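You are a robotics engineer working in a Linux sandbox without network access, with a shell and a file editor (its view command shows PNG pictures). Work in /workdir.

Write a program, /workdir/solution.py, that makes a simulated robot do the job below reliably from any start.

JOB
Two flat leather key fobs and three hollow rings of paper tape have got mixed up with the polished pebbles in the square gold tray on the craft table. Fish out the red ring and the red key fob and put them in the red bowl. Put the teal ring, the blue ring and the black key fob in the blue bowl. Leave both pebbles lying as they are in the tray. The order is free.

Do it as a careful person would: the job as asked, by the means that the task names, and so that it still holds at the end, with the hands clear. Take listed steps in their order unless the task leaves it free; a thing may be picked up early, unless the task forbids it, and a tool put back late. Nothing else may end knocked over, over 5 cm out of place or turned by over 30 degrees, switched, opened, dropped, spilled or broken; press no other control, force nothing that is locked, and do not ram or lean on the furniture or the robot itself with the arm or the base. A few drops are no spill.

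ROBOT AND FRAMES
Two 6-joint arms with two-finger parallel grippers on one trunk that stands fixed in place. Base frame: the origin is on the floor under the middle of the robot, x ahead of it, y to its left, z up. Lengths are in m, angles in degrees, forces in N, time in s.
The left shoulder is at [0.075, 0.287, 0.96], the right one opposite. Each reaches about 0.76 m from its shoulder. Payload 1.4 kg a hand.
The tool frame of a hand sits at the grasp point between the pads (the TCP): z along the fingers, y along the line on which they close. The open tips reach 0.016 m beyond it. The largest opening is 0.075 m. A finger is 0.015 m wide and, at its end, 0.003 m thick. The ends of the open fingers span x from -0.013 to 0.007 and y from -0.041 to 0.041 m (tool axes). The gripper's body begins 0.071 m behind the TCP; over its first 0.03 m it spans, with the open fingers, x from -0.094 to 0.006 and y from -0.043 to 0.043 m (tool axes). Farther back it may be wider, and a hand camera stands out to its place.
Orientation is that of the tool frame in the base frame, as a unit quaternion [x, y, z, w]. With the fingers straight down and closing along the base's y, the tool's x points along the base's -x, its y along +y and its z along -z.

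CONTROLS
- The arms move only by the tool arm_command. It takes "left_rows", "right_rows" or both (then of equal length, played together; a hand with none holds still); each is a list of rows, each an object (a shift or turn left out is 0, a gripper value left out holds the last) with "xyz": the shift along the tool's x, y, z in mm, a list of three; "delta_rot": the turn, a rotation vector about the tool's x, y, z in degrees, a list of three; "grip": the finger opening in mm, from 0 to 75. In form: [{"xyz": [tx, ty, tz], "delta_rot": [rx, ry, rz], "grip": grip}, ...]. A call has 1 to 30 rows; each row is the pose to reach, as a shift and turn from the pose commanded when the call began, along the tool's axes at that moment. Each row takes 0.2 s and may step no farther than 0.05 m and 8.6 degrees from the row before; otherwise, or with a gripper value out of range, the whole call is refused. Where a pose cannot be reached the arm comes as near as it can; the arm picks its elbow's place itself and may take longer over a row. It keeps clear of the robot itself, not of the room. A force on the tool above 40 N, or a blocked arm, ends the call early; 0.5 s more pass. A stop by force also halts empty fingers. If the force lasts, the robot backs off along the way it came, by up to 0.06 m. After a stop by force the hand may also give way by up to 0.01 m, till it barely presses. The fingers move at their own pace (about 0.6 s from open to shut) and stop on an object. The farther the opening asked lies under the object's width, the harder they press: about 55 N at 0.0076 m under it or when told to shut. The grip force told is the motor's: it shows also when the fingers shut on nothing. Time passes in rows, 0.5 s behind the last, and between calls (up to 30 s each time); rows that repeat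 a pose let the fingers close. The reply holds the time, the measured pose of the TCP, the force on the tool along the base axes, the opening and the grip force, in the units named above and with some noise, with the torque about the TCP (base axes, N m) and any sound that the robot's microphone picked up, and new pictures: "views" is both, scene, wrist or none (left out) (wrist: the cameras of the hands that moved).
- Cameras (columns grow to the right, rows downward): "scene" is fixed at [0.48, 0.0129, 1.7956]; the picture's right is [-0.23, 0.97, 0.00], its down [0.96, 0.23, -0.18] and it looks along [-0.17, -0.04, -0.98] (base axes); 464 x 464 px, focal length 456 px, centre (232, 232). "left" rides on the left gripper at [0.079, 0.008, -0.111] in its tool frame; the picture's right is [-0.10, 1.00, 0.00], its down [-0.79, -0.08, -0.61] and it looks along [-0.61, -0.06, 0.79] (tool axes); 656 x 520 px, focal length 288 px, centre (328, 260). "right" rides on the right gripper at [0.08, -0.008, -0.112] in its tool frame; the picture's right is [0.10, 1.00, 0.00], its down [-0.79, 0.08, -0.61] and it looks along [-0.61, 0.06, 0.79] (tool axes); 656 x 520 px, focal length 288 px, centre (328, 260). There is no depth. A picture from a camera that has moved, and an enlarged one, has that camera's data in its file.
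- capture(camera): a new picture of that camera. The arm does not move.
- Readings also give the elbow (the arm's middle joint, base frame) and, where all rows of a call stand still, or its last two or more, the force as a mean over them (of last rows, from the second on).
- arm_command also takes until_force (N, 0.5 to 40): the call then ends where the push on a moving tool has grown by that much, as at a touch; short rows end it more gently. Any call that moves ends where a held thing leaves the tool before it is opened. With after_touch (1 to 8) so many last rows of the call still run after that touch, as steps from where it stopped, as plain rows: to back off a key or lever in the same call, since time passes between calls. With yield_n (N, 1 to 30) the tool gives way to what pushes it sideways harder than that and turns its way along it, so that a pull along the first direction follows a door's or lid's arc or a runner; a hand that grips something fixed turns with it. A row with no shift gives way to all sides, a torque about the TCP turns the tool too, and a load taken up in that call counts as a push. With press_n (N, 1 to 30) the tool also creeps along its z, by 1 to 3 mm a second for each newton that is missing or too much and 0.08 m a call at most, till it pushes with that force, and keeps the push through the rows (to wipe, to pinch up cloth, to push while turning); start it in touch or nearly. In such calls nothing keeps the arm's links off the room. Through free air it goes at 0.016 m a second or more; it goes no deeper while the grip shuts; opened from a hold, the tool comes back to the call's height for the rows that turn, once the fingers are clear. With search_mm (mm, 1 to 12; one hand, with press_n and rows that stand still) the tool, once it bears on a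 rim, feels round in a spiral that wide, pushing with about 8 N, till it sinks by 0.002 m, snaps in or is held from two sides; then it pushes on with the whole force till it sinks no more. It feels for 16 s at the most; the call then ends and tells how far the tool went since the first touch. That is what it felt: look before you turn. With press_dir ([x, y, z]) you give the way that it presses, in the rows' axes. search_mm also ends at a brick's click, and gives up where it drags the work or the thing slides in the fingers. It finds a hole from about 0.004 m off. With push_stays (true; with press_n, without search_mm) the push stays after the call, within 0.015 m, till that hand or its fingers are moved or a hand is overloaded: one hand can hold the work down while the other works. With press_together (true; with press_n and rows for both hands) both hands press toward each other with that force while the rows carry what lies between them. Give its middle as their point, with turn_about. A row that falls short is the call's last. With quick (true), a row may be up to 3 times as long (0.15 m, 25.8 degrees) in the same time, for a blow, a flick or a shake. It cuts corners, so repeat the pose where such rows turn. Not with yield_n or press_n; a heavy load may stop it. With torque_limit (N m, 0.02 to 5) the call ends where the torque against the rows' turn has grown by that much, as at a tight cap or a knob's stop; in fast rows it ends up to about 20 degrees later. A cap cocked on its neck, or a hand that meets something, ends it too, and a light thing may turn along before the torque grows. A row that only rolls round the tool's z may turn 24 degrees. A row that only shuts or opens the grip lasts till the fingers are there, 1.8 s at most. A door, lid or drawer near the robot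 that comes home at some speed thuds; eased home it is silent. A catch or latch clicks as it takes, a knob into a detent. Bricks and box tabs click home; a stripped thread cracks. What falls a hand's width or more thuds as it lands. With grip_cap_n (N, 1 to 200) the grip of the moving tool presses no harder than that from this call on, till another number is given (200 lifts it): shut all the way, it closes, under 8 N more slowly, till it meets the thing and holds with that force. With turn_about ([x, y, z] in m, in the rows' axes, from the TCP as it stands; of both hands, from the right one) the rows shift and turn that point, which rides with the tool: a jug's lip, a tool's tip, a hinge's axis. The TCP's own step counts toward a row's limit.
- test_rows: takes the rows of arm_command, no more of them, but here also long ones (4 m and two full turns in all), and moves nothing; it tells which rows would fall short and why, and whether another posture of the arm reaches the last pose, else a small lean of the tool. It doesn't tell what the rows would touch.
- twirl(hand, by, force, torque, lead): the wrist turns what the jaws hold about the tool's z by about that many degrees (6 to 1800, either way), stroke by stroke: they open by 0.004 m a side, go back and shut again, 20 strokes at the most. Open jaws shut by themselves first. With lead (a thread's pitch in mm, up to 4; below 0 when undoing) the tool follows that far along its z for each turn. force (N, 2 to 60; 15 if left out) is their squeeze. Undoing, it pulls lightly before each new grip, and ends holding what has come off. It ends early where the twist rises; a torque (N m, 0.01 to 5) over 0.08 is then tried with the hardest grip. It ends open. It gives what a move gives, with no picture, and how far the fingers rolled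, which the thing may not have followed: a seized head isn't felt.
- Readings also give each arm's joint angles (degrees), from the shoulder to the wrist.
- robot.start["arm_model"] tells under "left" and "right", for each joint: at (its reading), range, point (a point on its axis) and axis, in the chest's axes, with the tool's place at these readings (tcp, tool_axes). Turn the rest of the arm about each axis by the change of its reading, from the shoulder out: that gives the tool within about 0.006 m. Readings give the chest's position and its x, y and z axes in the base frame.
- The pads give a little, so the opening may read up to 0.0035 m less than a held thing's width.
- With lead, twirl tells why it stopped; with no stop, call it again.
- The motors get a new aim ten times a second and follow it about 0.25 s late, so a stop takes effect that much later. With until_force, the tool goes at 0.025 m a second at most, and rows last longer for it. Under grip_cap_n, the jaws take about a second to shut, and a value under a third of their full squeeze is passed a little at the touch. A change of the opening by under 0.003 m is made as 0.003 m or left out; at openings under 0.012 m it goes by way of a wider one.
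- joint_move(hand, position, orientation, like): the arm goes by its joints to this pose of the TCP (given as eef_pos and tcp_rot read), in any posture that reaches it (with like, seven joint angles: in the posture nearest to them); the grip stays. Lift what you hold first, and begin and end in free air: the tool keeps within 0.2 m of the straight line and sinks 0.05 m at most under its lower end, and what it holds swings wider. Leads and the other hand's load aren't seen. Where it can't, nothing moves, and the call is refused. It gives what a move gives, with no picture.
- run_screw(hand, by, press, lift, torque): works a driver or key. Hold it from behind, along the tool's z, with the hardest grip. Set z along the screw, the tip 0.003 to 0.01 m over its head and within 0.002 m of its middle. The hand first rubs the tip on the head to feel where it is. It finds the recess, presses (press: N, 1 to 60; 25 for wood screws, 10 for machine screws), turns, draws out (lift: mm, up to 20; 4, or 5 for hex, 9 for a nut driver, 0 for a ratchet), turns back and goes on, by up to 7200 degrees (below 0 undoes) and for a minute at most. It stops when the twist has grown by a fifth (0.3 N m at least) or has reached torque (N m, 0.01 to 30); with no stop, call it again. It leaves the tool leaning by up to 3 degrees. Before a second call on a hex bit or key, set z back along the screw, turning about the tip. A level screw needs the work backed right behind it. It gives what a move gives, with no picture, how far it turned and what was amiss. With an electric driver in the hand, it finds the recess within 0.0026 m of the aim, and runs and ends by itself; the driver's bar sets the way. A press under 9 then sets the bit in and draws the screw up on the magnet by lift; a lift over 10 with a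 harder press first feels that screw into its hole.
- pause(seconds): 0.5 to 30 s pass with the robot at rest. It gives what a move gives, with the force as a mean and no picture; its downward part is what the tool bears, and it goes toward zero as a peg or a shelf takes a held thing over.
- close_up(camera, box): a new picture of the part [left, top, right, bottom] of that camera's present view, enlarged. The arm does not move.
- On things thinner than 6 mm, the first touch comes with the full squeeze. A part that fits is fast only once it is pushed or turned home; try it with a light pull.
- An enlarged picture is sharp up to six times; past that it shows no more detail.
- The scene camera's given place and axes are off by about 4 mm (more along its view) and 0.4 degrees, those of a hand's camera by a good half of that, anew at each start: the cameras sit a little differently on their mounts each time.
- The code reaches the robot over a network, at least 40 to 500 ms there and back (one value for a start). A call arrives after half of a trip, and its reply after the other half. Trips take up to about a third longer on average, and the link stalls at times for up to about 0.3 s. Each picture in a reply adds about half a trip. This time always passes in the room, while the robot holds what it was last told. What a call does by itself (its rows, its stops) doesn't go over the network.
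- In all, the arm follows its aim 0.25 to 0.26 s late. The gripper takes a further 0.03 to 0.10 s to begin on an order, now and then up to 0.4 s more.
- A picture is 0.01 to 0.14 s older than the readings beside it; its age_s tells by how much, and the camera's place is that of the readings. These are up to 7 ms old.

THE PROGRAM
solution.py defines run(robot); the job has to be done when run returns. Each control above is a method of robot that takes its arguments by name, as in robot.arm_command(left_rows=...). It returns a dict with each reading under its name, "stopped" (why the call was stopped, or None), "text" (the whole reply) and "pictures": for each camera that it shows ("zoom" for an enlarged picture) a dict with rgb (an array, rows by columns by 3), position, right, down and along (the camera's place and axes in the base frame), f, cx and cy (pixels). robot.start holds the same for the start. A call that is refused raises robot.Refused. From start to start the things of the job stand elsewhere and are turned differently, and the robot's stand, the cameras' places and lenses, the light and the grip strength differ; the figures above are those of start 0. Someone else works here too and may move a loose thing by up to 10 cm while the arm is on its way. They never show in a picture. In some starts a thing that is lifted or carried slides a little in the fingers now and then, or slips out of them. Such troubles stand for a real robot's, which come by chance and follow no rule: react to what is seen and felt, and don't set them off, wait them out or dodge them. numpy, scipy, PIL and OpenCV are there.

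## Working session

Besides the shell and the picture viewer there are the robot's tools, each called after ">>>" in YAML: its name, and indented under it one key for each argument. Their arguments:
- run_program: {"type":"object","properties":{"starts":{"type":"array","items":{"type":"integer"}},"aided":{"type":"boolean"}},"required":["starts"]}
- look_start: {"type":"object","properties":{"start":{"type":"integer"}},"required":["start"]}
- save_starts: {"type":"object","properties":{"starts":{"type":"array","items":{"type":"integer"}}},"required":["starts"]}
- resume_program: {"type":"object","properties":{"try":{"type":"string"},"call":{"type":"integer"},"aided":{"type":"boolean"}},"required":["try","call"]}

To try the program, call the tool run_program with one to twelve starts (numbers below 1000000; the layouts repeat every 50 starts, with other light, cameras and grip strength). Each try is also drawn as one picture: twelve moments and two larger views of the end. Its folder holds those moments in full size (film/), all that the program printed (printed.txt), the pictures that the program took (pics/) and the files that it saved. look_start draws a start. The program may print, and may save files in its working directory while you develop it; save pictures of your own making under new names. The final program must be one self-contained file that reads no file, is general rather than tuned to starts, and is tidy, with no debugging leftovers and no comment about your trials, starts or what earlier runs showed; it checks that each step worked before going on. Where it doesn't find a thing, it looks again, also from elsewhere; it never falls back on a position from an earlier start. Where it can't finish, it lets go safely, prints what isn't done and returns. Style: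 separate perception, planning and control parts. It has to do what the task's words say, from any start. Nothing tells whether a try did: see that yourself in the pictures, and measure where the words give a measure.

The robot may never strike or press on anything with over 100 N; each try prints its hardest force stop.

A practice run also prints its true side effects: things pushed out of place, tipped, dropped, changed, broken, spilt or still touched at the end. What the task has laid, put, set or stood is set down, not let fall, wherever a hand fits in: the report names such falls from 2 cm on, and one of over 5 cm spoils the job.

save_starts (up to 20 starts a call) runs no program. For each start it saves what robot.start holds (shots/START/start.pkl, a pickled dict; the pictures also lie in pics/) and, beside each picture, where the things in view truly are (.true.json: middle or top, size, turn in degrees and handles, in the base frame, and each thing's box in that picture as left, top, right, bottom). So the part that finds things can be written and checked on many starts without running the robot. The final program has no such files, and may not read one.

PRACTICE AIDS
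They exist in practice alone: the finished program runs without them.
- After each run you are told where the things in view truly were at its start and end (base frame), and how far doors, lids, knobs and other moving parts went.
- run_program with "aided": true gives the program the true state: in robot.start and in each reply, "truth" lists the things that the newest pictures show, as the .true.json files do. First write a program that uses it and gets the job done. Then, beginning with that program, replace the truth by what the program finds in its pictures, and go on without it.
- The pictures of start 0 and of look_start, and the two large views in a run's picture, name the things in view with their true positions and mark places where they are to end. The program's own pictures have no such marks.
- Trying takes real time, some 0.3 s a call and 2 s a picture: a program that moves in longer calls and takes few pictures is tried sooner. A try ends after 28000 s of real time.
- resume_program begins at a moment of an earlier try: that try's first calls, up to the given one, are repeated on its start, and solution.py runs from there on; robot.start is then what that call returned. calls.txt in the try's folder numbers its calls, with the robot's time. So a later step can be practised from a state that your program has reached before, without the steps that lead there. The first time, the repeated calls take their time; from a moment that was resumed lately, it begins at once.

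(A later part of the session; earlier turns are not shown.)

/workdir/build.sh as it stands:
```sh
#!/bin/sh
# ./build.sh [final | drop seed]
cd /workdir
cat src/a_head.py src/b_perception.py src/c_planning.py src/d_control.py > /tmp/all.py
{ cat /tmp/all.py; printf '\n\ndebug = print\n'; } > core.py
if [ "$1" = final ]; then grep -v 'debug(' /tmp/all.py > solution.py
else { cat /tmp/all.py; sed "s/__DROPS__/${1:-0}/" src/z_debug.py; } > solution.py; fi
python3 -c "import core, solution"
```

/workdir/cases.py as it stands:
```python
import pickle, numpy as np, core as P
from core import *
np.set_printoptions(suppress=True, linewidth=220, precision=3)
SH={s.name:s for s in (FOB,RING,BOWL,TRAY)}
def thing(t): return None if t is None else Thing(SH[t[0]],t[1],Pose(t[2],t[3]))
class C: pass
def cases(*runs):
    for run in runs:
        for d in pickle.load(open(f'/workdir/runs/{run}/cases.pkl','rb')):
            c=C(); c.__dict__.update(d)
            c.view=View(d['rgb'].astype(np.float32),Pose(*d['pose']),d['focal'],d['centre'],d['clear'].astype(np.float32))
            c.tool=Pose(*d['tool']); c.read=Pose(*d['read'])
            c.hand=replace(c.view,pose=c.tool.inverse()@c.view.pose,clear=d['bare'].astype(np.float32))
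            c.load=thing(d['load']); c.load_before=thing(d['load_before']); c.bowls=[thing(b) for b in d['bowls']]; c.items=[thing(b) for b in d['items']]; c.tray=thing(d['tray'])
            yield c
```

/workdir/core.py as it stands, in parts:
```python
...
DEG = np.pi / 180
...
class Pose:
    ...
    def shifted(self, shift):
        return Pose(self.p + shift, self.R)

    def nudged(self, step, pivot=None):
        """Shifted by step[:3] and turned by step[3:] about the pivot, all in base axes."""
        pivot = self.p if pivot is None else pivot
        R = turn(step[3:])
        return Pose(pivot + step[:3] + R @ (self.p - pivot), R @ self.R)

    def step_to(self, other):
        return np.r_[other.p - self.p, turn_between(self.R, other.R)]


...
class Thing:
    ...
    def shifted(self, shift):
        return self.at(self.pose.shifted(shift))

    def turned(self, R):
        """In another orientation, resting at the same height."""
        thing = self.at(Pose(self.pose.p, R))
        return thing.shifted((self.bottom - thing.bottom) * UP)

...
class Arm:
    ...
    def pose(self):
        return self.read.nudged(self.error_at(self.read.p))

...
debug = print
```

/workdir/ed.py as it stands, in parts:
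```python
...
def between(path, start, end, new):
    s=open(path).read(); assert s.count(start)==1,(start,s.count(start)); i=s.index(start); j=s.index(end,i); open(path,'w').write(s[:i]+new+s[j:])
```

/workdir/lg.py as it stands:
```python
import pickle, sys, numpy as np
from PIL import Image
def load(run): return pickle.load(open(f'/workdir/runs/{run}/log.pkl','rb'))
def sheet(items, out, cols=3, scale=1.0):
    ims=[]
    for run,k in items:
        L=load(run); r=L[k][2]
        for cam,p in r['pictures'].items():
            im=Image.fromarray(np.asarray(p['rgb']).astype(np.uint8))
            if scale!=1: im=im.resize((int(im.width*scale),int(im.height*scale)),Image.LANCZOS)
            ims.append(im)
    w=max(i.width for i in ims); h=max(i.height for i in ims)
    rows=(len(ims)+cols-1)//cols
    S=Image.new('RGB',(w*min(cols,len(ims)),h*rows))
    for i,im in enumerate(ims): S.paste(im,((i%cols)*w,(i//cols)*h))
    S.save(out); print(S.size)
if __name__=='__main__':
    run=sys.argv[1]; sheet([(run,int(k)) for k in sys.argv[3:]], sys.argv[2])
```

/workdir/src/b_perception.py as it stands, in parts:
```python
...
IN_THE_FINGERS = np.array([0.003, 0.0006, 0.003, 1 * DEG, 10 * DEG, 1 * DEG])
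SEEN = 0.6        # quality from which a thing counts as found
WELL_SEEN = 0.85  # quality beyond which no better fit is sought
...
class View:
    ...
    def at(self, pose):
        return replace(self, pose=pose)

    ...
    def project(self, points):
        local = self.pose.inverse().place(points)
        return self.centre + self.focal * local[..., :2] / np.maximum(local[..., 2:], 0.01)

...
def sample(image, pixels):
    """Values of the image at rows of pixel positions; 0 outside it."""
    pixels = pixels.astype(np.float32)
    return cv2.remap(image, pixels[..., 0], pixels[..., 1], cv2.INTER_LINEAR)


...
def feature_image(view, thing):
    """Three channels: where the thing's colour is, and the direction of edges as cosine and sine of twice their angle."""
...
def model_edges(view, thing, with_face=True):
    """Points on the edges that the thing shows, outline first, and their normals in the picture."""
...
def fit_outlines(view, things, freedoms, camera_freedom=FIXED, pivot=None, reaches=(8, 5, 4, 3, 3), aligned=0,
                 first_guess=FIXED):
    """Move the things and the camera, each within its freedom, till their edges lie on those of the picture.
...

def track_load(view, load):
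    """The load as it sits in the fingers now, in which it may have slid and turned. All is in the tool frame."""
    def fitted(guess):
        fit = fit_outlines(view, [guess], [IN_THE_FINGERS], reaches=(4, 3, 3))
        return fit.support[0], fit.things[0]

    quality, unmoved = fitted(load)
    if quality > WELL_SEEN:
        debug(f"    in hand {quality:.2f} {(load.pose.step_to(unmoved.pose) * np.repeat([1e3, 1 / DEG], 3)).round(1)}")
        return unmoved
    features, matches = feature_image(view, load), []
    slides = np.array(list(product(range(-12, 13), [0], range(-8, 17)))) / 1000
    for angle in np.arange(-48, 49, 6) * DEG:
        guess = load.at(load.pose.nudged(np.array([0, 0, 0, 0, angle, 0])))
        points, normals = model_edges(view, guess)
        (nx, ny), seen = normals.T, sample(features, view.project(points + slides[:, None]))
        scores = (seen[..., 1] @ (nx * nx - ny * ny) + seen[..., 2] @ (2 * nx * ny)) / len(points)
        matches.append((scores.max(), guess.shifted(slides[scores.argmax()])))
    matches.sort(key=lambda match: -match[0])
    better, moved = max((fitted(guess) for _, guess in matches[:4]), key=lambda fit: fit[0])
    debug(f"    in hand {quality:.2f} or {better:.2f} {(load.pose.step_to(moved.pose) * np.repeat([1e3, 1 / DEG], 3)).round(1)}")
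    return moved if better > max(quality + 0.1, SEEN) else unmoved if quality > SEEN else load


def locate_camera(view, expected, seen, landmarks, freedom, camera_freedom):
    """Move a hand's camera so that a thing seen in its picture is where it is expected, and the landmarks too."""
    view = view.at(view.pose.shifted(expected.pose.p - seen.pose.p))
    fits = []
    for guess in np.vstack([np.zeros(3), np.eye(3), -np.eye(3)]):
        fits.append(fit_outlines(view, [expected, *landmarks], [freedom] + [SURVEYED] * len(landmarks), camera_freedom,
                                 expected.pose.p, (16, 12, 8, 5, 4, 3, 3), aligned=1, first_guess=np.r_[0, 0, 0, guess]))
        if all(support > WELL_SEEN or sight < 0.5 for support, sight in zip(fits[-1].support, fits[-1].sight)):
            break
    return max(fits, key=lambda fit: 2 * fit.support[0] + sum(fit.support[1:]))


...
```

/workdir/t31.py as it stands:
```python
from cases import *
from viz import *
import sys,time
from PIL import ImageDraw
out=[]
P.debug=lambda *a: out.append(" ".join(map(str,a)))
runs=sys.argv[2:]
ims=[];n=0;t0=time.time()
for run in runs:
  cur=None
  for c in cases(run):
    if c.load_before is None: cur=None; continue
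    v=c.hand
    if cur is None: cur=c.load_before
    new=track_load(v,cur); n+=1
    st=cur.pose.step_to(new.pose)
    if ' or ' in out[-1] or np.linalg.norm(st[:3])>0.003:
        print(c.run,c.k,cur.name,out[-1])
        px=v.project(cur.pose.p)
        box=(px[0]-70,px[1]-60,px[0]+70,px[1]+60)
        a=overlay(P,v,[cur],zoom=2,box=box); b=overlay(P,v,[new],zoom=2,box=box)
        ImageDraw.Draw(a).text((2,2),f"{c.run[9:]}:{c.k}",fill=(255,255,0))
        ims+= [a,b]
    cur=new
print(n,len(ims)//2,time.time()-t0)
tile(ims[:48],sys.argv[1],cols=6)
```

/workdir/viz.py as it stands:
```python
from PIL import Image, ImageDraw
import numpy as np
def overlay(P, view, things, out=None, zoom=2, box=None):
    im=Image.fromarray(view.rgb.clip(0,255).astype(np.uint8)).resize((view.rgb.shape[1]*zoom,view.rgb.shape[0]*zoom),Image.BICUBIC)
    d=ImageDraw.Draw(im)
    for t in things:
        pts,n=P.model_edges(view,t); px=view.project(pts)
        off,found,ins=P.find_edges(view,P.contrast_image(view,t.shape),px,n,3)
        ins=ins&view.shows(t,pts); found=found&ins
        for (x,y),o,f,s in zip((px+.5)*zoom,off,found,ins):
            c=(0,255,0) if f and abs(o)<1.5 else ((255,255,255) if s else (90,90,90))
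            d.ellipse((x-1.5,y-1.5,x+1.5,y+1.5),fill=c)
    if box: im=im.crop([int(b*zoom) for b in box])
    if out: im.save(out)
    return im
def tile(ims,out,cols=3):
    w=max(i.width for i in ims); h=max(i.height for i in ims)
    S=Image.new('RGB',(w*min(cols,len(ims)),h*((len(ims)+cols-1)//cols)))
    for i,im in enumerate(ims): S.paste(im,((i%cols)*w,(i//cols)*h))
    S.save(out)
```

View /tmp/a.png

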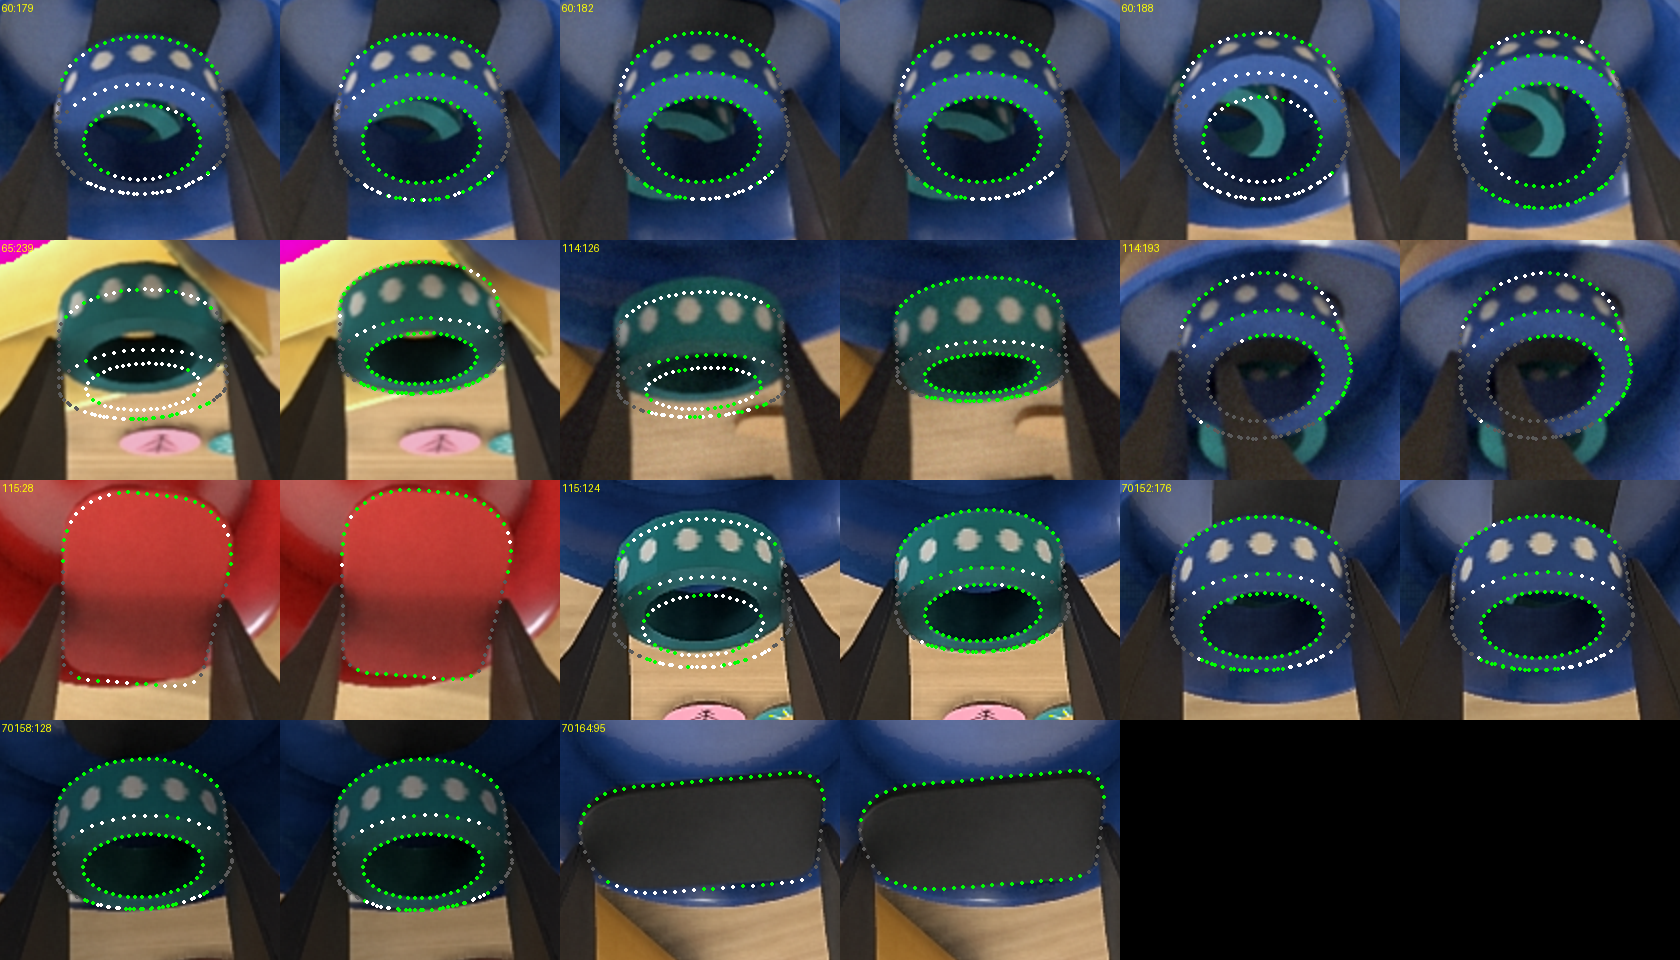

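```bash
cd /workdir && (for r in 008_start10 008_start9 009_start11 009_start12 009_start13 009_start14; do python3 replay.py $r; done > /tmp/r1.txt 2>&1 &) ; for r in 010_start12 010_start15 010_start16 010_start17 010_start18; do python3 replay.py $r; done 2>&1 | grep -v Setback; sleep 45; grep -v Setback /tmp/r1.txt; python3 t31.py /tmp/a.png $(ls runs/0{05,06,07,08,09,10}*/cases.pkl | cut -d/ -f2)
```

```text
Done: all five things were set down and seen in their bowls.
010_start12 30
Done: all five things were set down and seen in their bowls.
010_start15 37
Done: all five things were set down and seen in their bowls.
010_start16 32
Done: all five things were set down and seen in their bowls.
010_start17 32
Done: all five things were set down and seen in their bowls.
010_start18 30
Done: all five things were set down and seen in their bowls.
008_start10 30
Done: all five things were set down and seen in their bowls.
008_start9 30
Done: all five things were set down and seen in their bowls.
009_start11 34
Done: all five things were set down and seen in their bowls.
009_start12 34
005_start0 155 blue ring     in hand 0.83 or 0.83 [ 0.1  0.1 -0.   0.  -0.3  0. ]
005_start19 179 blue ring     in hand 0.85 or 0.84 [ 0.2 -0.1 -1.  -0.4  0.1  0.1]
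005_start2 85 black key fob     in hand 0.57 or 1.00 [-2.1 -0.2 -1.2 -0.6  0.7  0.2]
005_start2 120 teal ring     in hand 0.85 or 0.88 [ 0.9  0.5 -1.1 -0.3  3.8  0.3]
005_start2 152 blue ring     in hand 0.72 or 0.76 [-11.7   0.7  -4.2  -0.6  49.1   0.6]
006_start1 25 red key fob     in hand 0.87 [ 1.1 -0.3 -2.9  0.2 -1.8 -0.3]
006_start3 133 teal ring     in hand 0.83 or 0.83 [-0.7 -0.1  0.6 -0.  -2.1  0. ]
006_start4 58 red ring     in hand 0.69 or 0.95 [ 1.  -0.   2.5  0.1 -2.5 -0.1]
006_start4 94 black key fob     in hand 0.59 or 1.00 [-2.2 -0.1  0.5 -0.7  0.6  0.3]
006_start5 234 red ring     in hand 0.85 or 0.85 [-0.2  0.1  0.3 -0.4 -0.2  0.1]
006_start6 98 black key fob     in hand 0.96 [ 3.4 -0.2 -2.5 -0.3 -2.  -0.9]
006_start6 164 blue ring     in hand 0.77 or 0.77 [ 0.2 -0.1 -1.2  0.3  0.3 -0.1]
006_start7 97 red key fob     in hand 0.42 or 0.69 [-11.8  -0.   -3.5  -1.9  13.1   2. ]
006_start7 100 red key fob     in hand 0.65 or 0.69 [-5.1 -0.2  6.1  0.5  7.  -0.7]
006_start7 141 red ring     in hand 0.72 or 0.85 [-11.6  -0.2  -7.9   0.6  12.9  -0.4]
006_start7 185 black key fob     in hand 0.49 or 0.76 [ 12.6   0.3 -10.7  -0.  -18.9  -0.8]
006_start7 192 black key fob     in hand 0.76 or 0.81 [-6.   1.6 12.7 -0.6 -9.5  0.7]
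006_start7 224 teal ring     in hand 0.74 or 1.00 [ 0.7  0.1  1.6 -0.2  3.4  0.2]
006_start7 255 blue ring     in hand 0.77 or 0.77 [ 0.4 -0.1 -0.8 -0.1 -0.3 -0. ]
007_start8 61 red key fob     in hand 0.81 or 0.86 [-0.7 -0.1  0.7  0.2 -0.3 -0.4]
007_start8 258 teal ring     in hand 0.47 or 0.91 [-0.6  0.3  8.2  0.2  5.5 -0.2]
007_start8 320 blue ring     in hand 0.72 or 0.73 [-0.1 -0.  -1.2 -0.6  0.4  0.1]
007_start9 107 red ring     in hand 0.90 [ 0.6  3.   0.1 -1.1 -0.7  0.3]
008_start10 298 blue ring     in hand 0.81 or 0.73 [ 14.5   0.2   6.8   1.2 -41.4  -0.2]
008_start10 302 blue ring     in hand 0.68 or 0.73 [ 4.  -0.4 10.9 -0.5 10.9  0.1]
008_start9 53 red key fob     in hand 0.73 or 0.96 [-12.2  -0.   -8.4  -0.2  17.    0.1]
008_start9 57 red key fob     in hand 0.64 or 0.91 [-11.6  -0.1   6.6   0.3 -10.5  -0.8]
008_start9 297 blue ring     in hand 0.79 or 0.79 [-0.2 -0.3  1.  -0.2 -1.3 -0.1]
008_start9 301 blue ring     in hand 0.84 or 0.86 [ 1.2  0.1 -1.4 -0.3  2.1 -0.1]
009_start11 53 red key fob     in hand 0.70 or 0.73 [-6.8 -0.2  7.   0.5 -0.5  0.1]
009_start11 138 red ring     in hand 0.77 or 0.77 [-0.2 -0.1 -0.   0.2 -0.6 -0.2]
009_start12 251 teal ring     in hand 0.83 or 0.83 [ 0.   0.  -0.1 -0.1 -0.1  0. ]
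009_start12 311 blue ring     in hand 0.36 or 0.90 [ 8.2 -0.1 14.5 -0.7  4.  -0.7]
009_start12 315 blue ring     in hand 1.00 [ 3.  -0.  -1.7 -0.1 18.9  0.3]
010_start12 46 red key fob     in hand 0.68 or 0.95 [-12.3   0.1   4.7  -0.3 -12.1   0.4]
010_start12 280 blue ring     in hand 0.83 or 0.83 [-0.  -0.  -0.   0.2 -0.2 -0. ]
010_start15 333 blue ring     in hand 0.79 or 0.78 [  1.    0.2  -3.5  -0.2 -38.    0.1]
010_start15 336 blue ring     in hand 0.82 or 0.82 [ 0.2  0.2 -0.6  1.6 -0.9 -0.1]
010_start17 71 red key fob     in hand 0.85 or 0.90 [-0.  -0.2 -1.7 -0.  -0.2  0.1]
010_start18 59 red key fob     in hand 0.82 or 0.84 [-2.2  0.1  1.9  0.2  2.4  0.4]
010_start18 126 red ring     in hand 0.80 or 0.79 [-0.5  0.   2.3 -0.   0.2  0.1]
010_start18 130 red ring     in hand 0.61 or 0.66 [-12.3   0.    2.6  -0.2 -28.7   0.7]
010_start18 316 blue ring     in hand 0.65 or 0.96 [ 4.   0.1 -3.6 -0.  -0.4  0.1]
187 43 12.111119508743286
```

View /tmp/a.png

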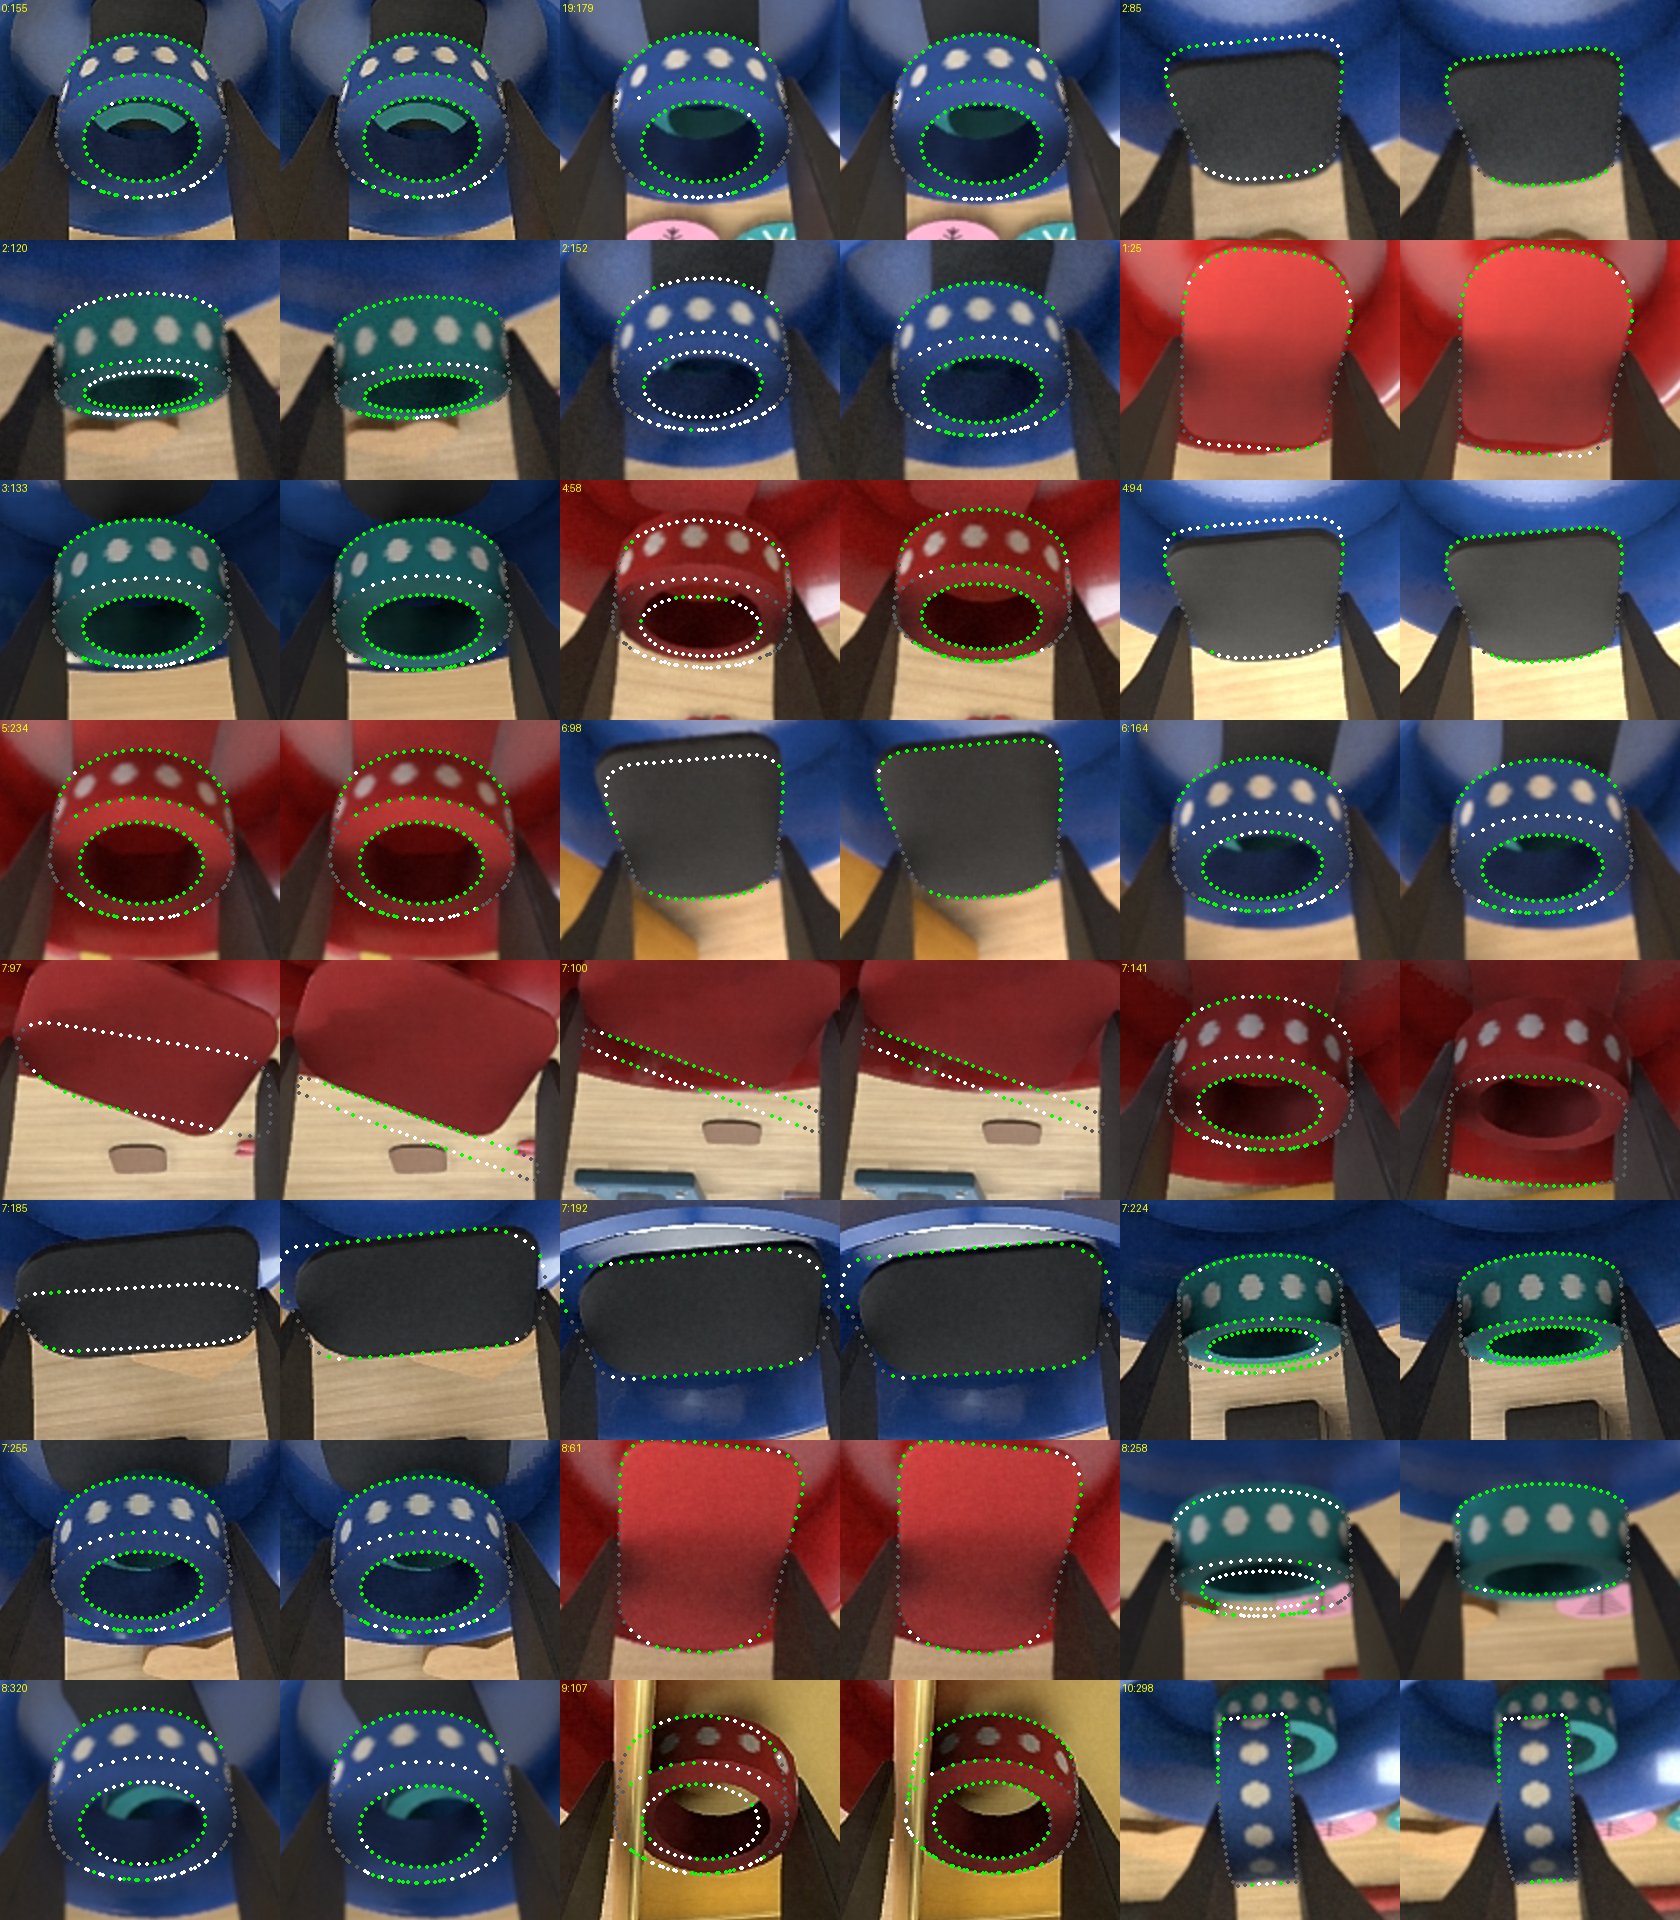

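```bash
cd /workdir && python3 t31.py /tmp/a.png $(ls runs/0{08,09,10}*/cases.pkl | cut -d/ -f2) | tail -3
```

```text
010_start18 130 red ring     in hand 0.61 or 0.66 [-12.3   0.    2.6  -0.2 -28.7   0.7]
010_start18 316 blue ring     in hand 0.65 or 0.96 [ 4.   0.1 -3.6 -0.  -0.4  0.1]
90 20 4.622053384780884
```

View /tmp/a.png

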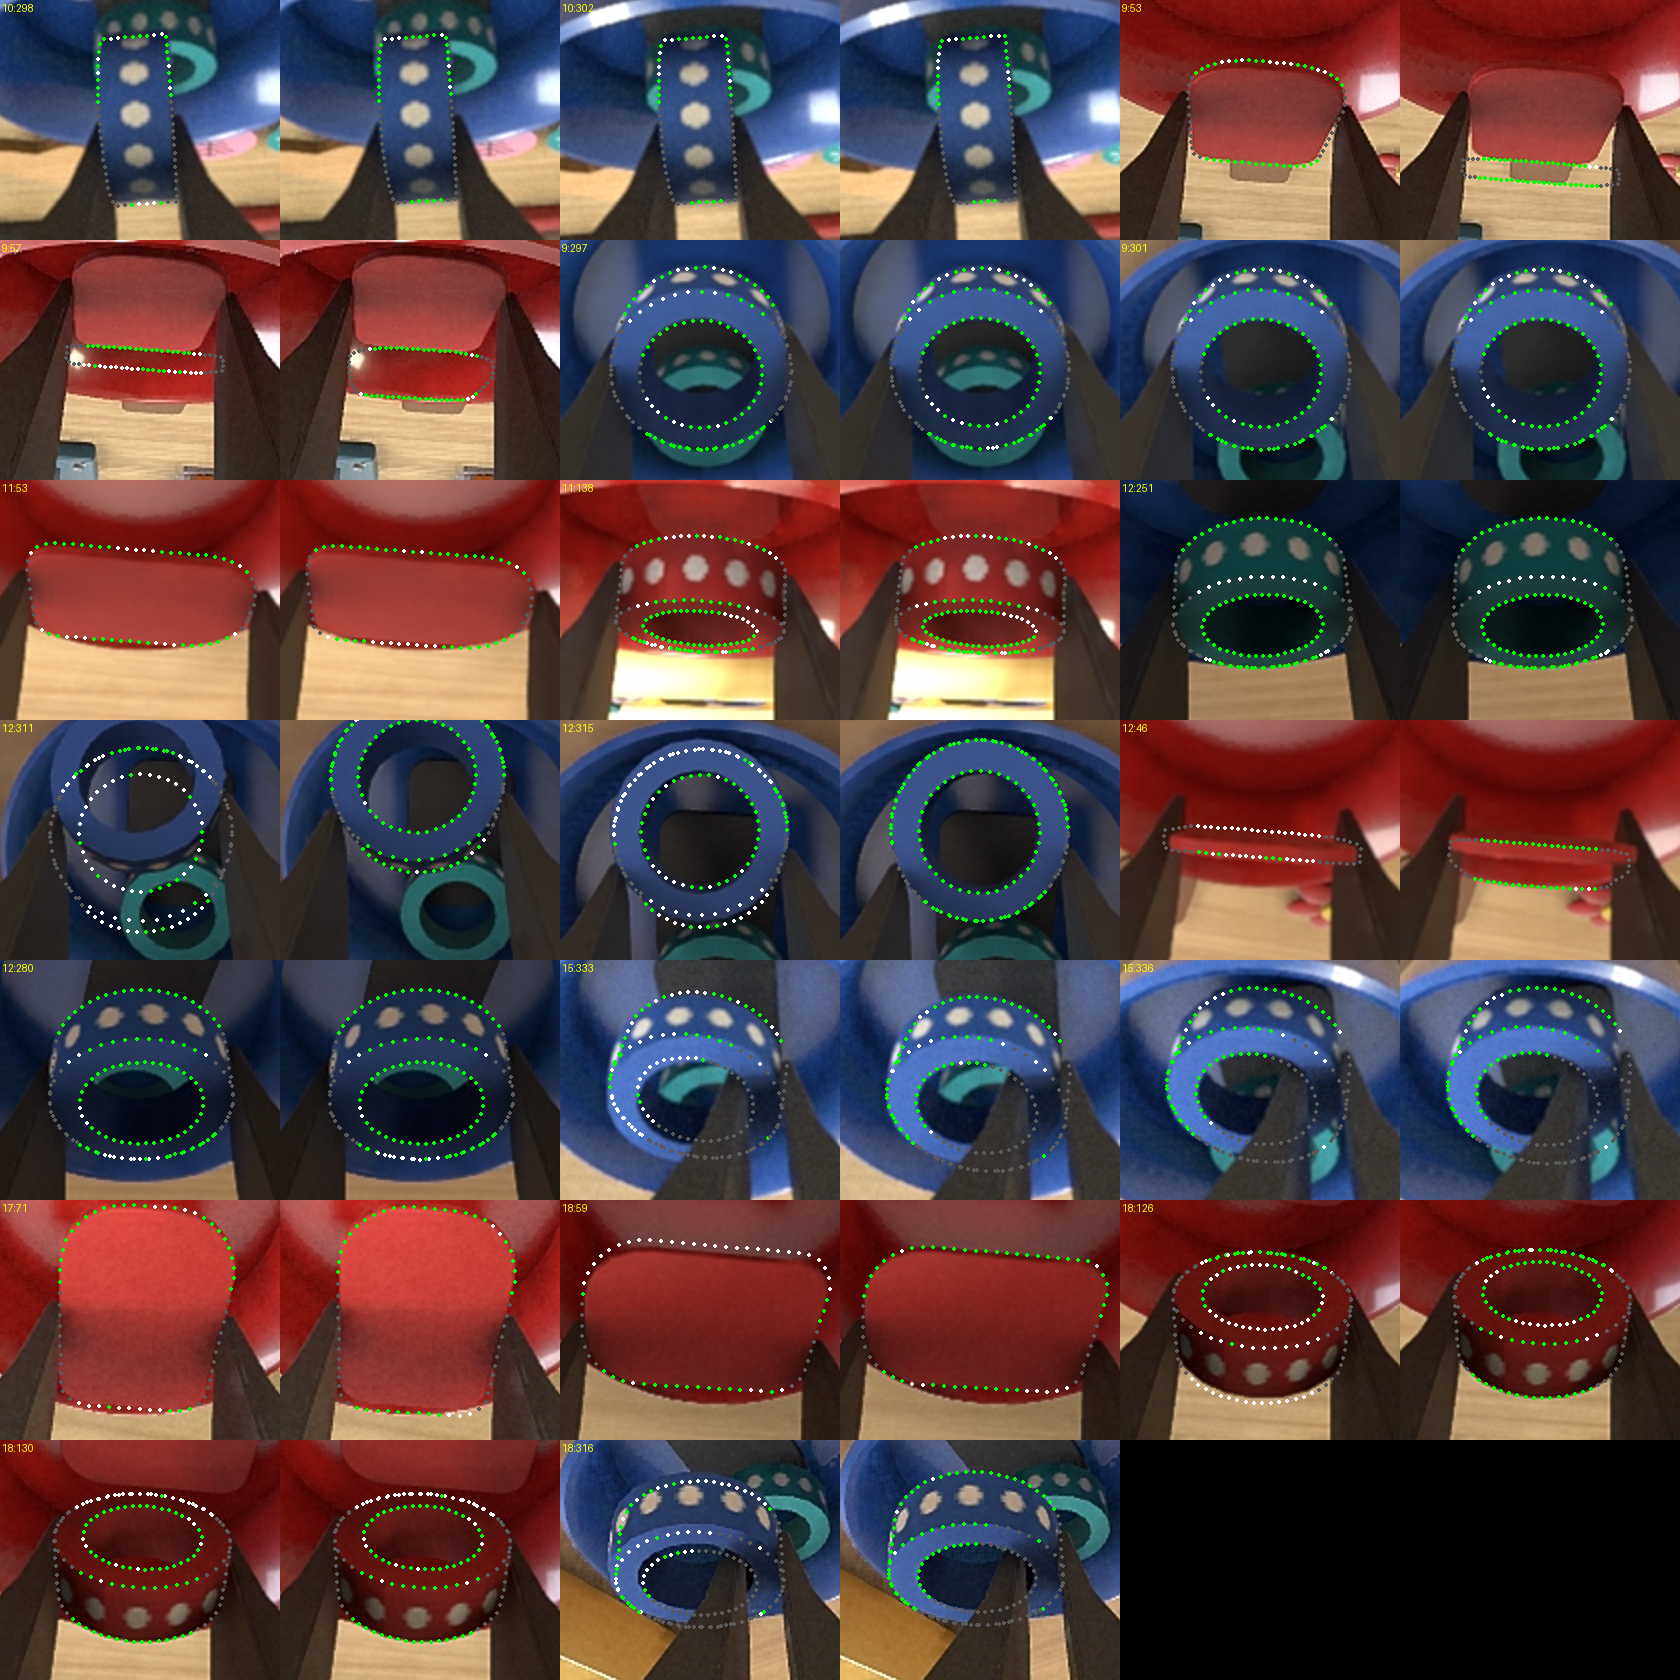

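```bash
cd /workdir && cat > /tmp/e.py <<'E'
from ed import *
between(B,'def track_load(','def locate_camera(','''def track_load(view, load):
    """The load as it sits in the fingers now, in which it may have slid and turned. All is in the tool frame."""
    fit = fit_outlines(view, [load], [IN_THE_FINGERS], reaches=(4, 3, 3))
    options = [(SEEN, load), (fit.support[0], fit.things[0])]
    if fit.support[0] < WELL_SEEN:
        features, matches = feature_image(view, load), []
        slides = np.array(list(product(range(-5, 13), [0], range(-5, 17)))) / 1000
        for angle in np.arange(-36, 37, 6) * DEG:
            guess = load.at(load.pose.nudged(np.array([0, 0, 0, 0, angle, 0])))
            points, normals = model_edges(view, guess)
            (nx, ny), seen = normals.T, sample(features, view.project(points + slides[:, None]))
            doubts = np.linalg.norm(slides, axis=1) / 0.07 + abs(angle) / (200 * DEG)
            scores = (seen[..., 1] @ (nx * nx - ny * ny) + seen[..., 2] @ (2 * nx * ny)) / len(points) - doubts / 2
            matches.append((scores.max(), doubts[scores.argmax()], guess.shifted(slides[scores.argmax()])))
        for _, doubt, guess in sorted(matches, key=lambda match: -match[0])[:4]:
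            fit = fit_outlines(view, [guess], [IN_THE_FINGERS], reaches=(4, 3, 3))
            options.append((fit.support[0] - doubt, fit.things[0]))
    quality, seen = max(options, key=lambda option: option[0])
    debug(f"    in hand {options[1][0]:.2f}{f' or {quality:.2f}' if len(options) > 2 else ''} {(load.pose.step_to(seen.pose) * np.repeat([1e3, 1 / DEG], 3)).round(1)}")
    return seen


''')
E
cat ed.py; python3 /tmp/e.py && ./build.sh 0 && grep -n "def locate_camera" src/b_perception.py; sed -i "s/if ' or ' in out\[-1\] or np.linalg.norm(st\[:3\])>0.003:/if np.linalg.norm(st[:3])>0.003 or np.linalg.norm(st[3:])>0.12 or '0.60' in out[-1]:/" t31.py; python3 t31.py /tmp/a.png $(ls runs/*/cases.pkl | cut -d/ -f2)
```

```text
A,B,C,D,Z=['/workdir/src/'+n for n in('a_head.py','b_perception.py','c_planning.py','d_control.py','z_debug.py')]
def sub(path, old, new):
    s=open(path).read(); assert s.count(old)==1,(path,old,s.count(old)); open(path,'w').write(s.replace(old,new))
def between(path, start, end, new):
    s=open(path).read(); assert s.count(start)==1,(start,s.count(start)); i=s.index(start); j=s.index(end,i); open(path,'w').write(s[:i]+new+s[j:])
403:def locate_camera(view, expected, seen, landmarks, freedom, camera_freedom):
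006_start1 25 red key fob     in hand 0.87 [ 1.1 -0.3 -2.9  0.2 -1.8 -0.3]
006_start6 98 black key fob     in hand 0.96 [ 3.4 -0.2 -2.5 -0.3 -2.  -0.9]
006_start7 97 red key fob     in hand 0.42 or 0.60 [0. 0. 0. 0. 0. 0.]
006_start7 100 red key fob     in hand 0.32 or 0.60 [0. 0. 0. 0. 0. 0.]
006_start7 185 black key fob     in hand 0.49 or 0.69 [  5.1   1.1   0.7  -0.2 -21.1  -1.2]
006_start7 192 black key fob     in hand 0.73 or 0.77 [ 1.7  1.1  1.  -0.4 -7.3  0.9]
007_start8 258 teal ring     in hand 0.47 or 0.83 [ 0.   0.4  7.   0.3  5.7 -0.2]
007_start9 107 red ring     in hand 0.90 [ 0.6  3.   0.1 -1.1 -0.7  0.3]
008_start9 53 red key fob     in hand 0.73 or 0.85 [-4.5 -0.2  6.  -0.1  1.2 -0.1]
009_start12 311 blue ring     in hand 0.36 or 0.65 [ 8.3 -0.  14.1 -0.8  3.3 -0.7]
009_start12 315 blue ring     in hand 1.00 [ 2.8 -0.1 -1.3 -0.1 18.9  0.3]
009_start12 344 red key fob     in hand 1.00 [-0.2  0.1 -0.5  0.2  8.4 -0.5]
010_start12 46 red key fob     in hand 0.68 or 0.86 [-2.  -0.  -5.3 -0.1  1.3  0.2]
010_start15 333 blue ring     in hand 0.79 or 0.82 [ 0.9  0.8 -6.1  1.  -2.9 -0.1]
010_start18 316 blue ring     in hand 0.65 or 0.88 [ 3.9  0.1 -3.5  0.  -0.5  0.1]
017_start114 126 teal ring     in hand 0.50 or 0.84 [ 3.1  0.   2.5  0.   2.3 -0. ]
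017_start115 124 teal ring     in hand 0.66 or 0.87 [ 0.4 -0.   5.3  0.2  2.6 -0.1]
017_start60 188 blue ring     in hand 0.70 or 0.84 [ -0.3  -0.   -0.1   0.7 -14.1  -0.1]
017_start65 239 teal ring     in hand 0.24 or 0.76 [ 3.  -0.2  8.6 -0.1 -0.3  0.1]
287 19 11.775053024291992
```

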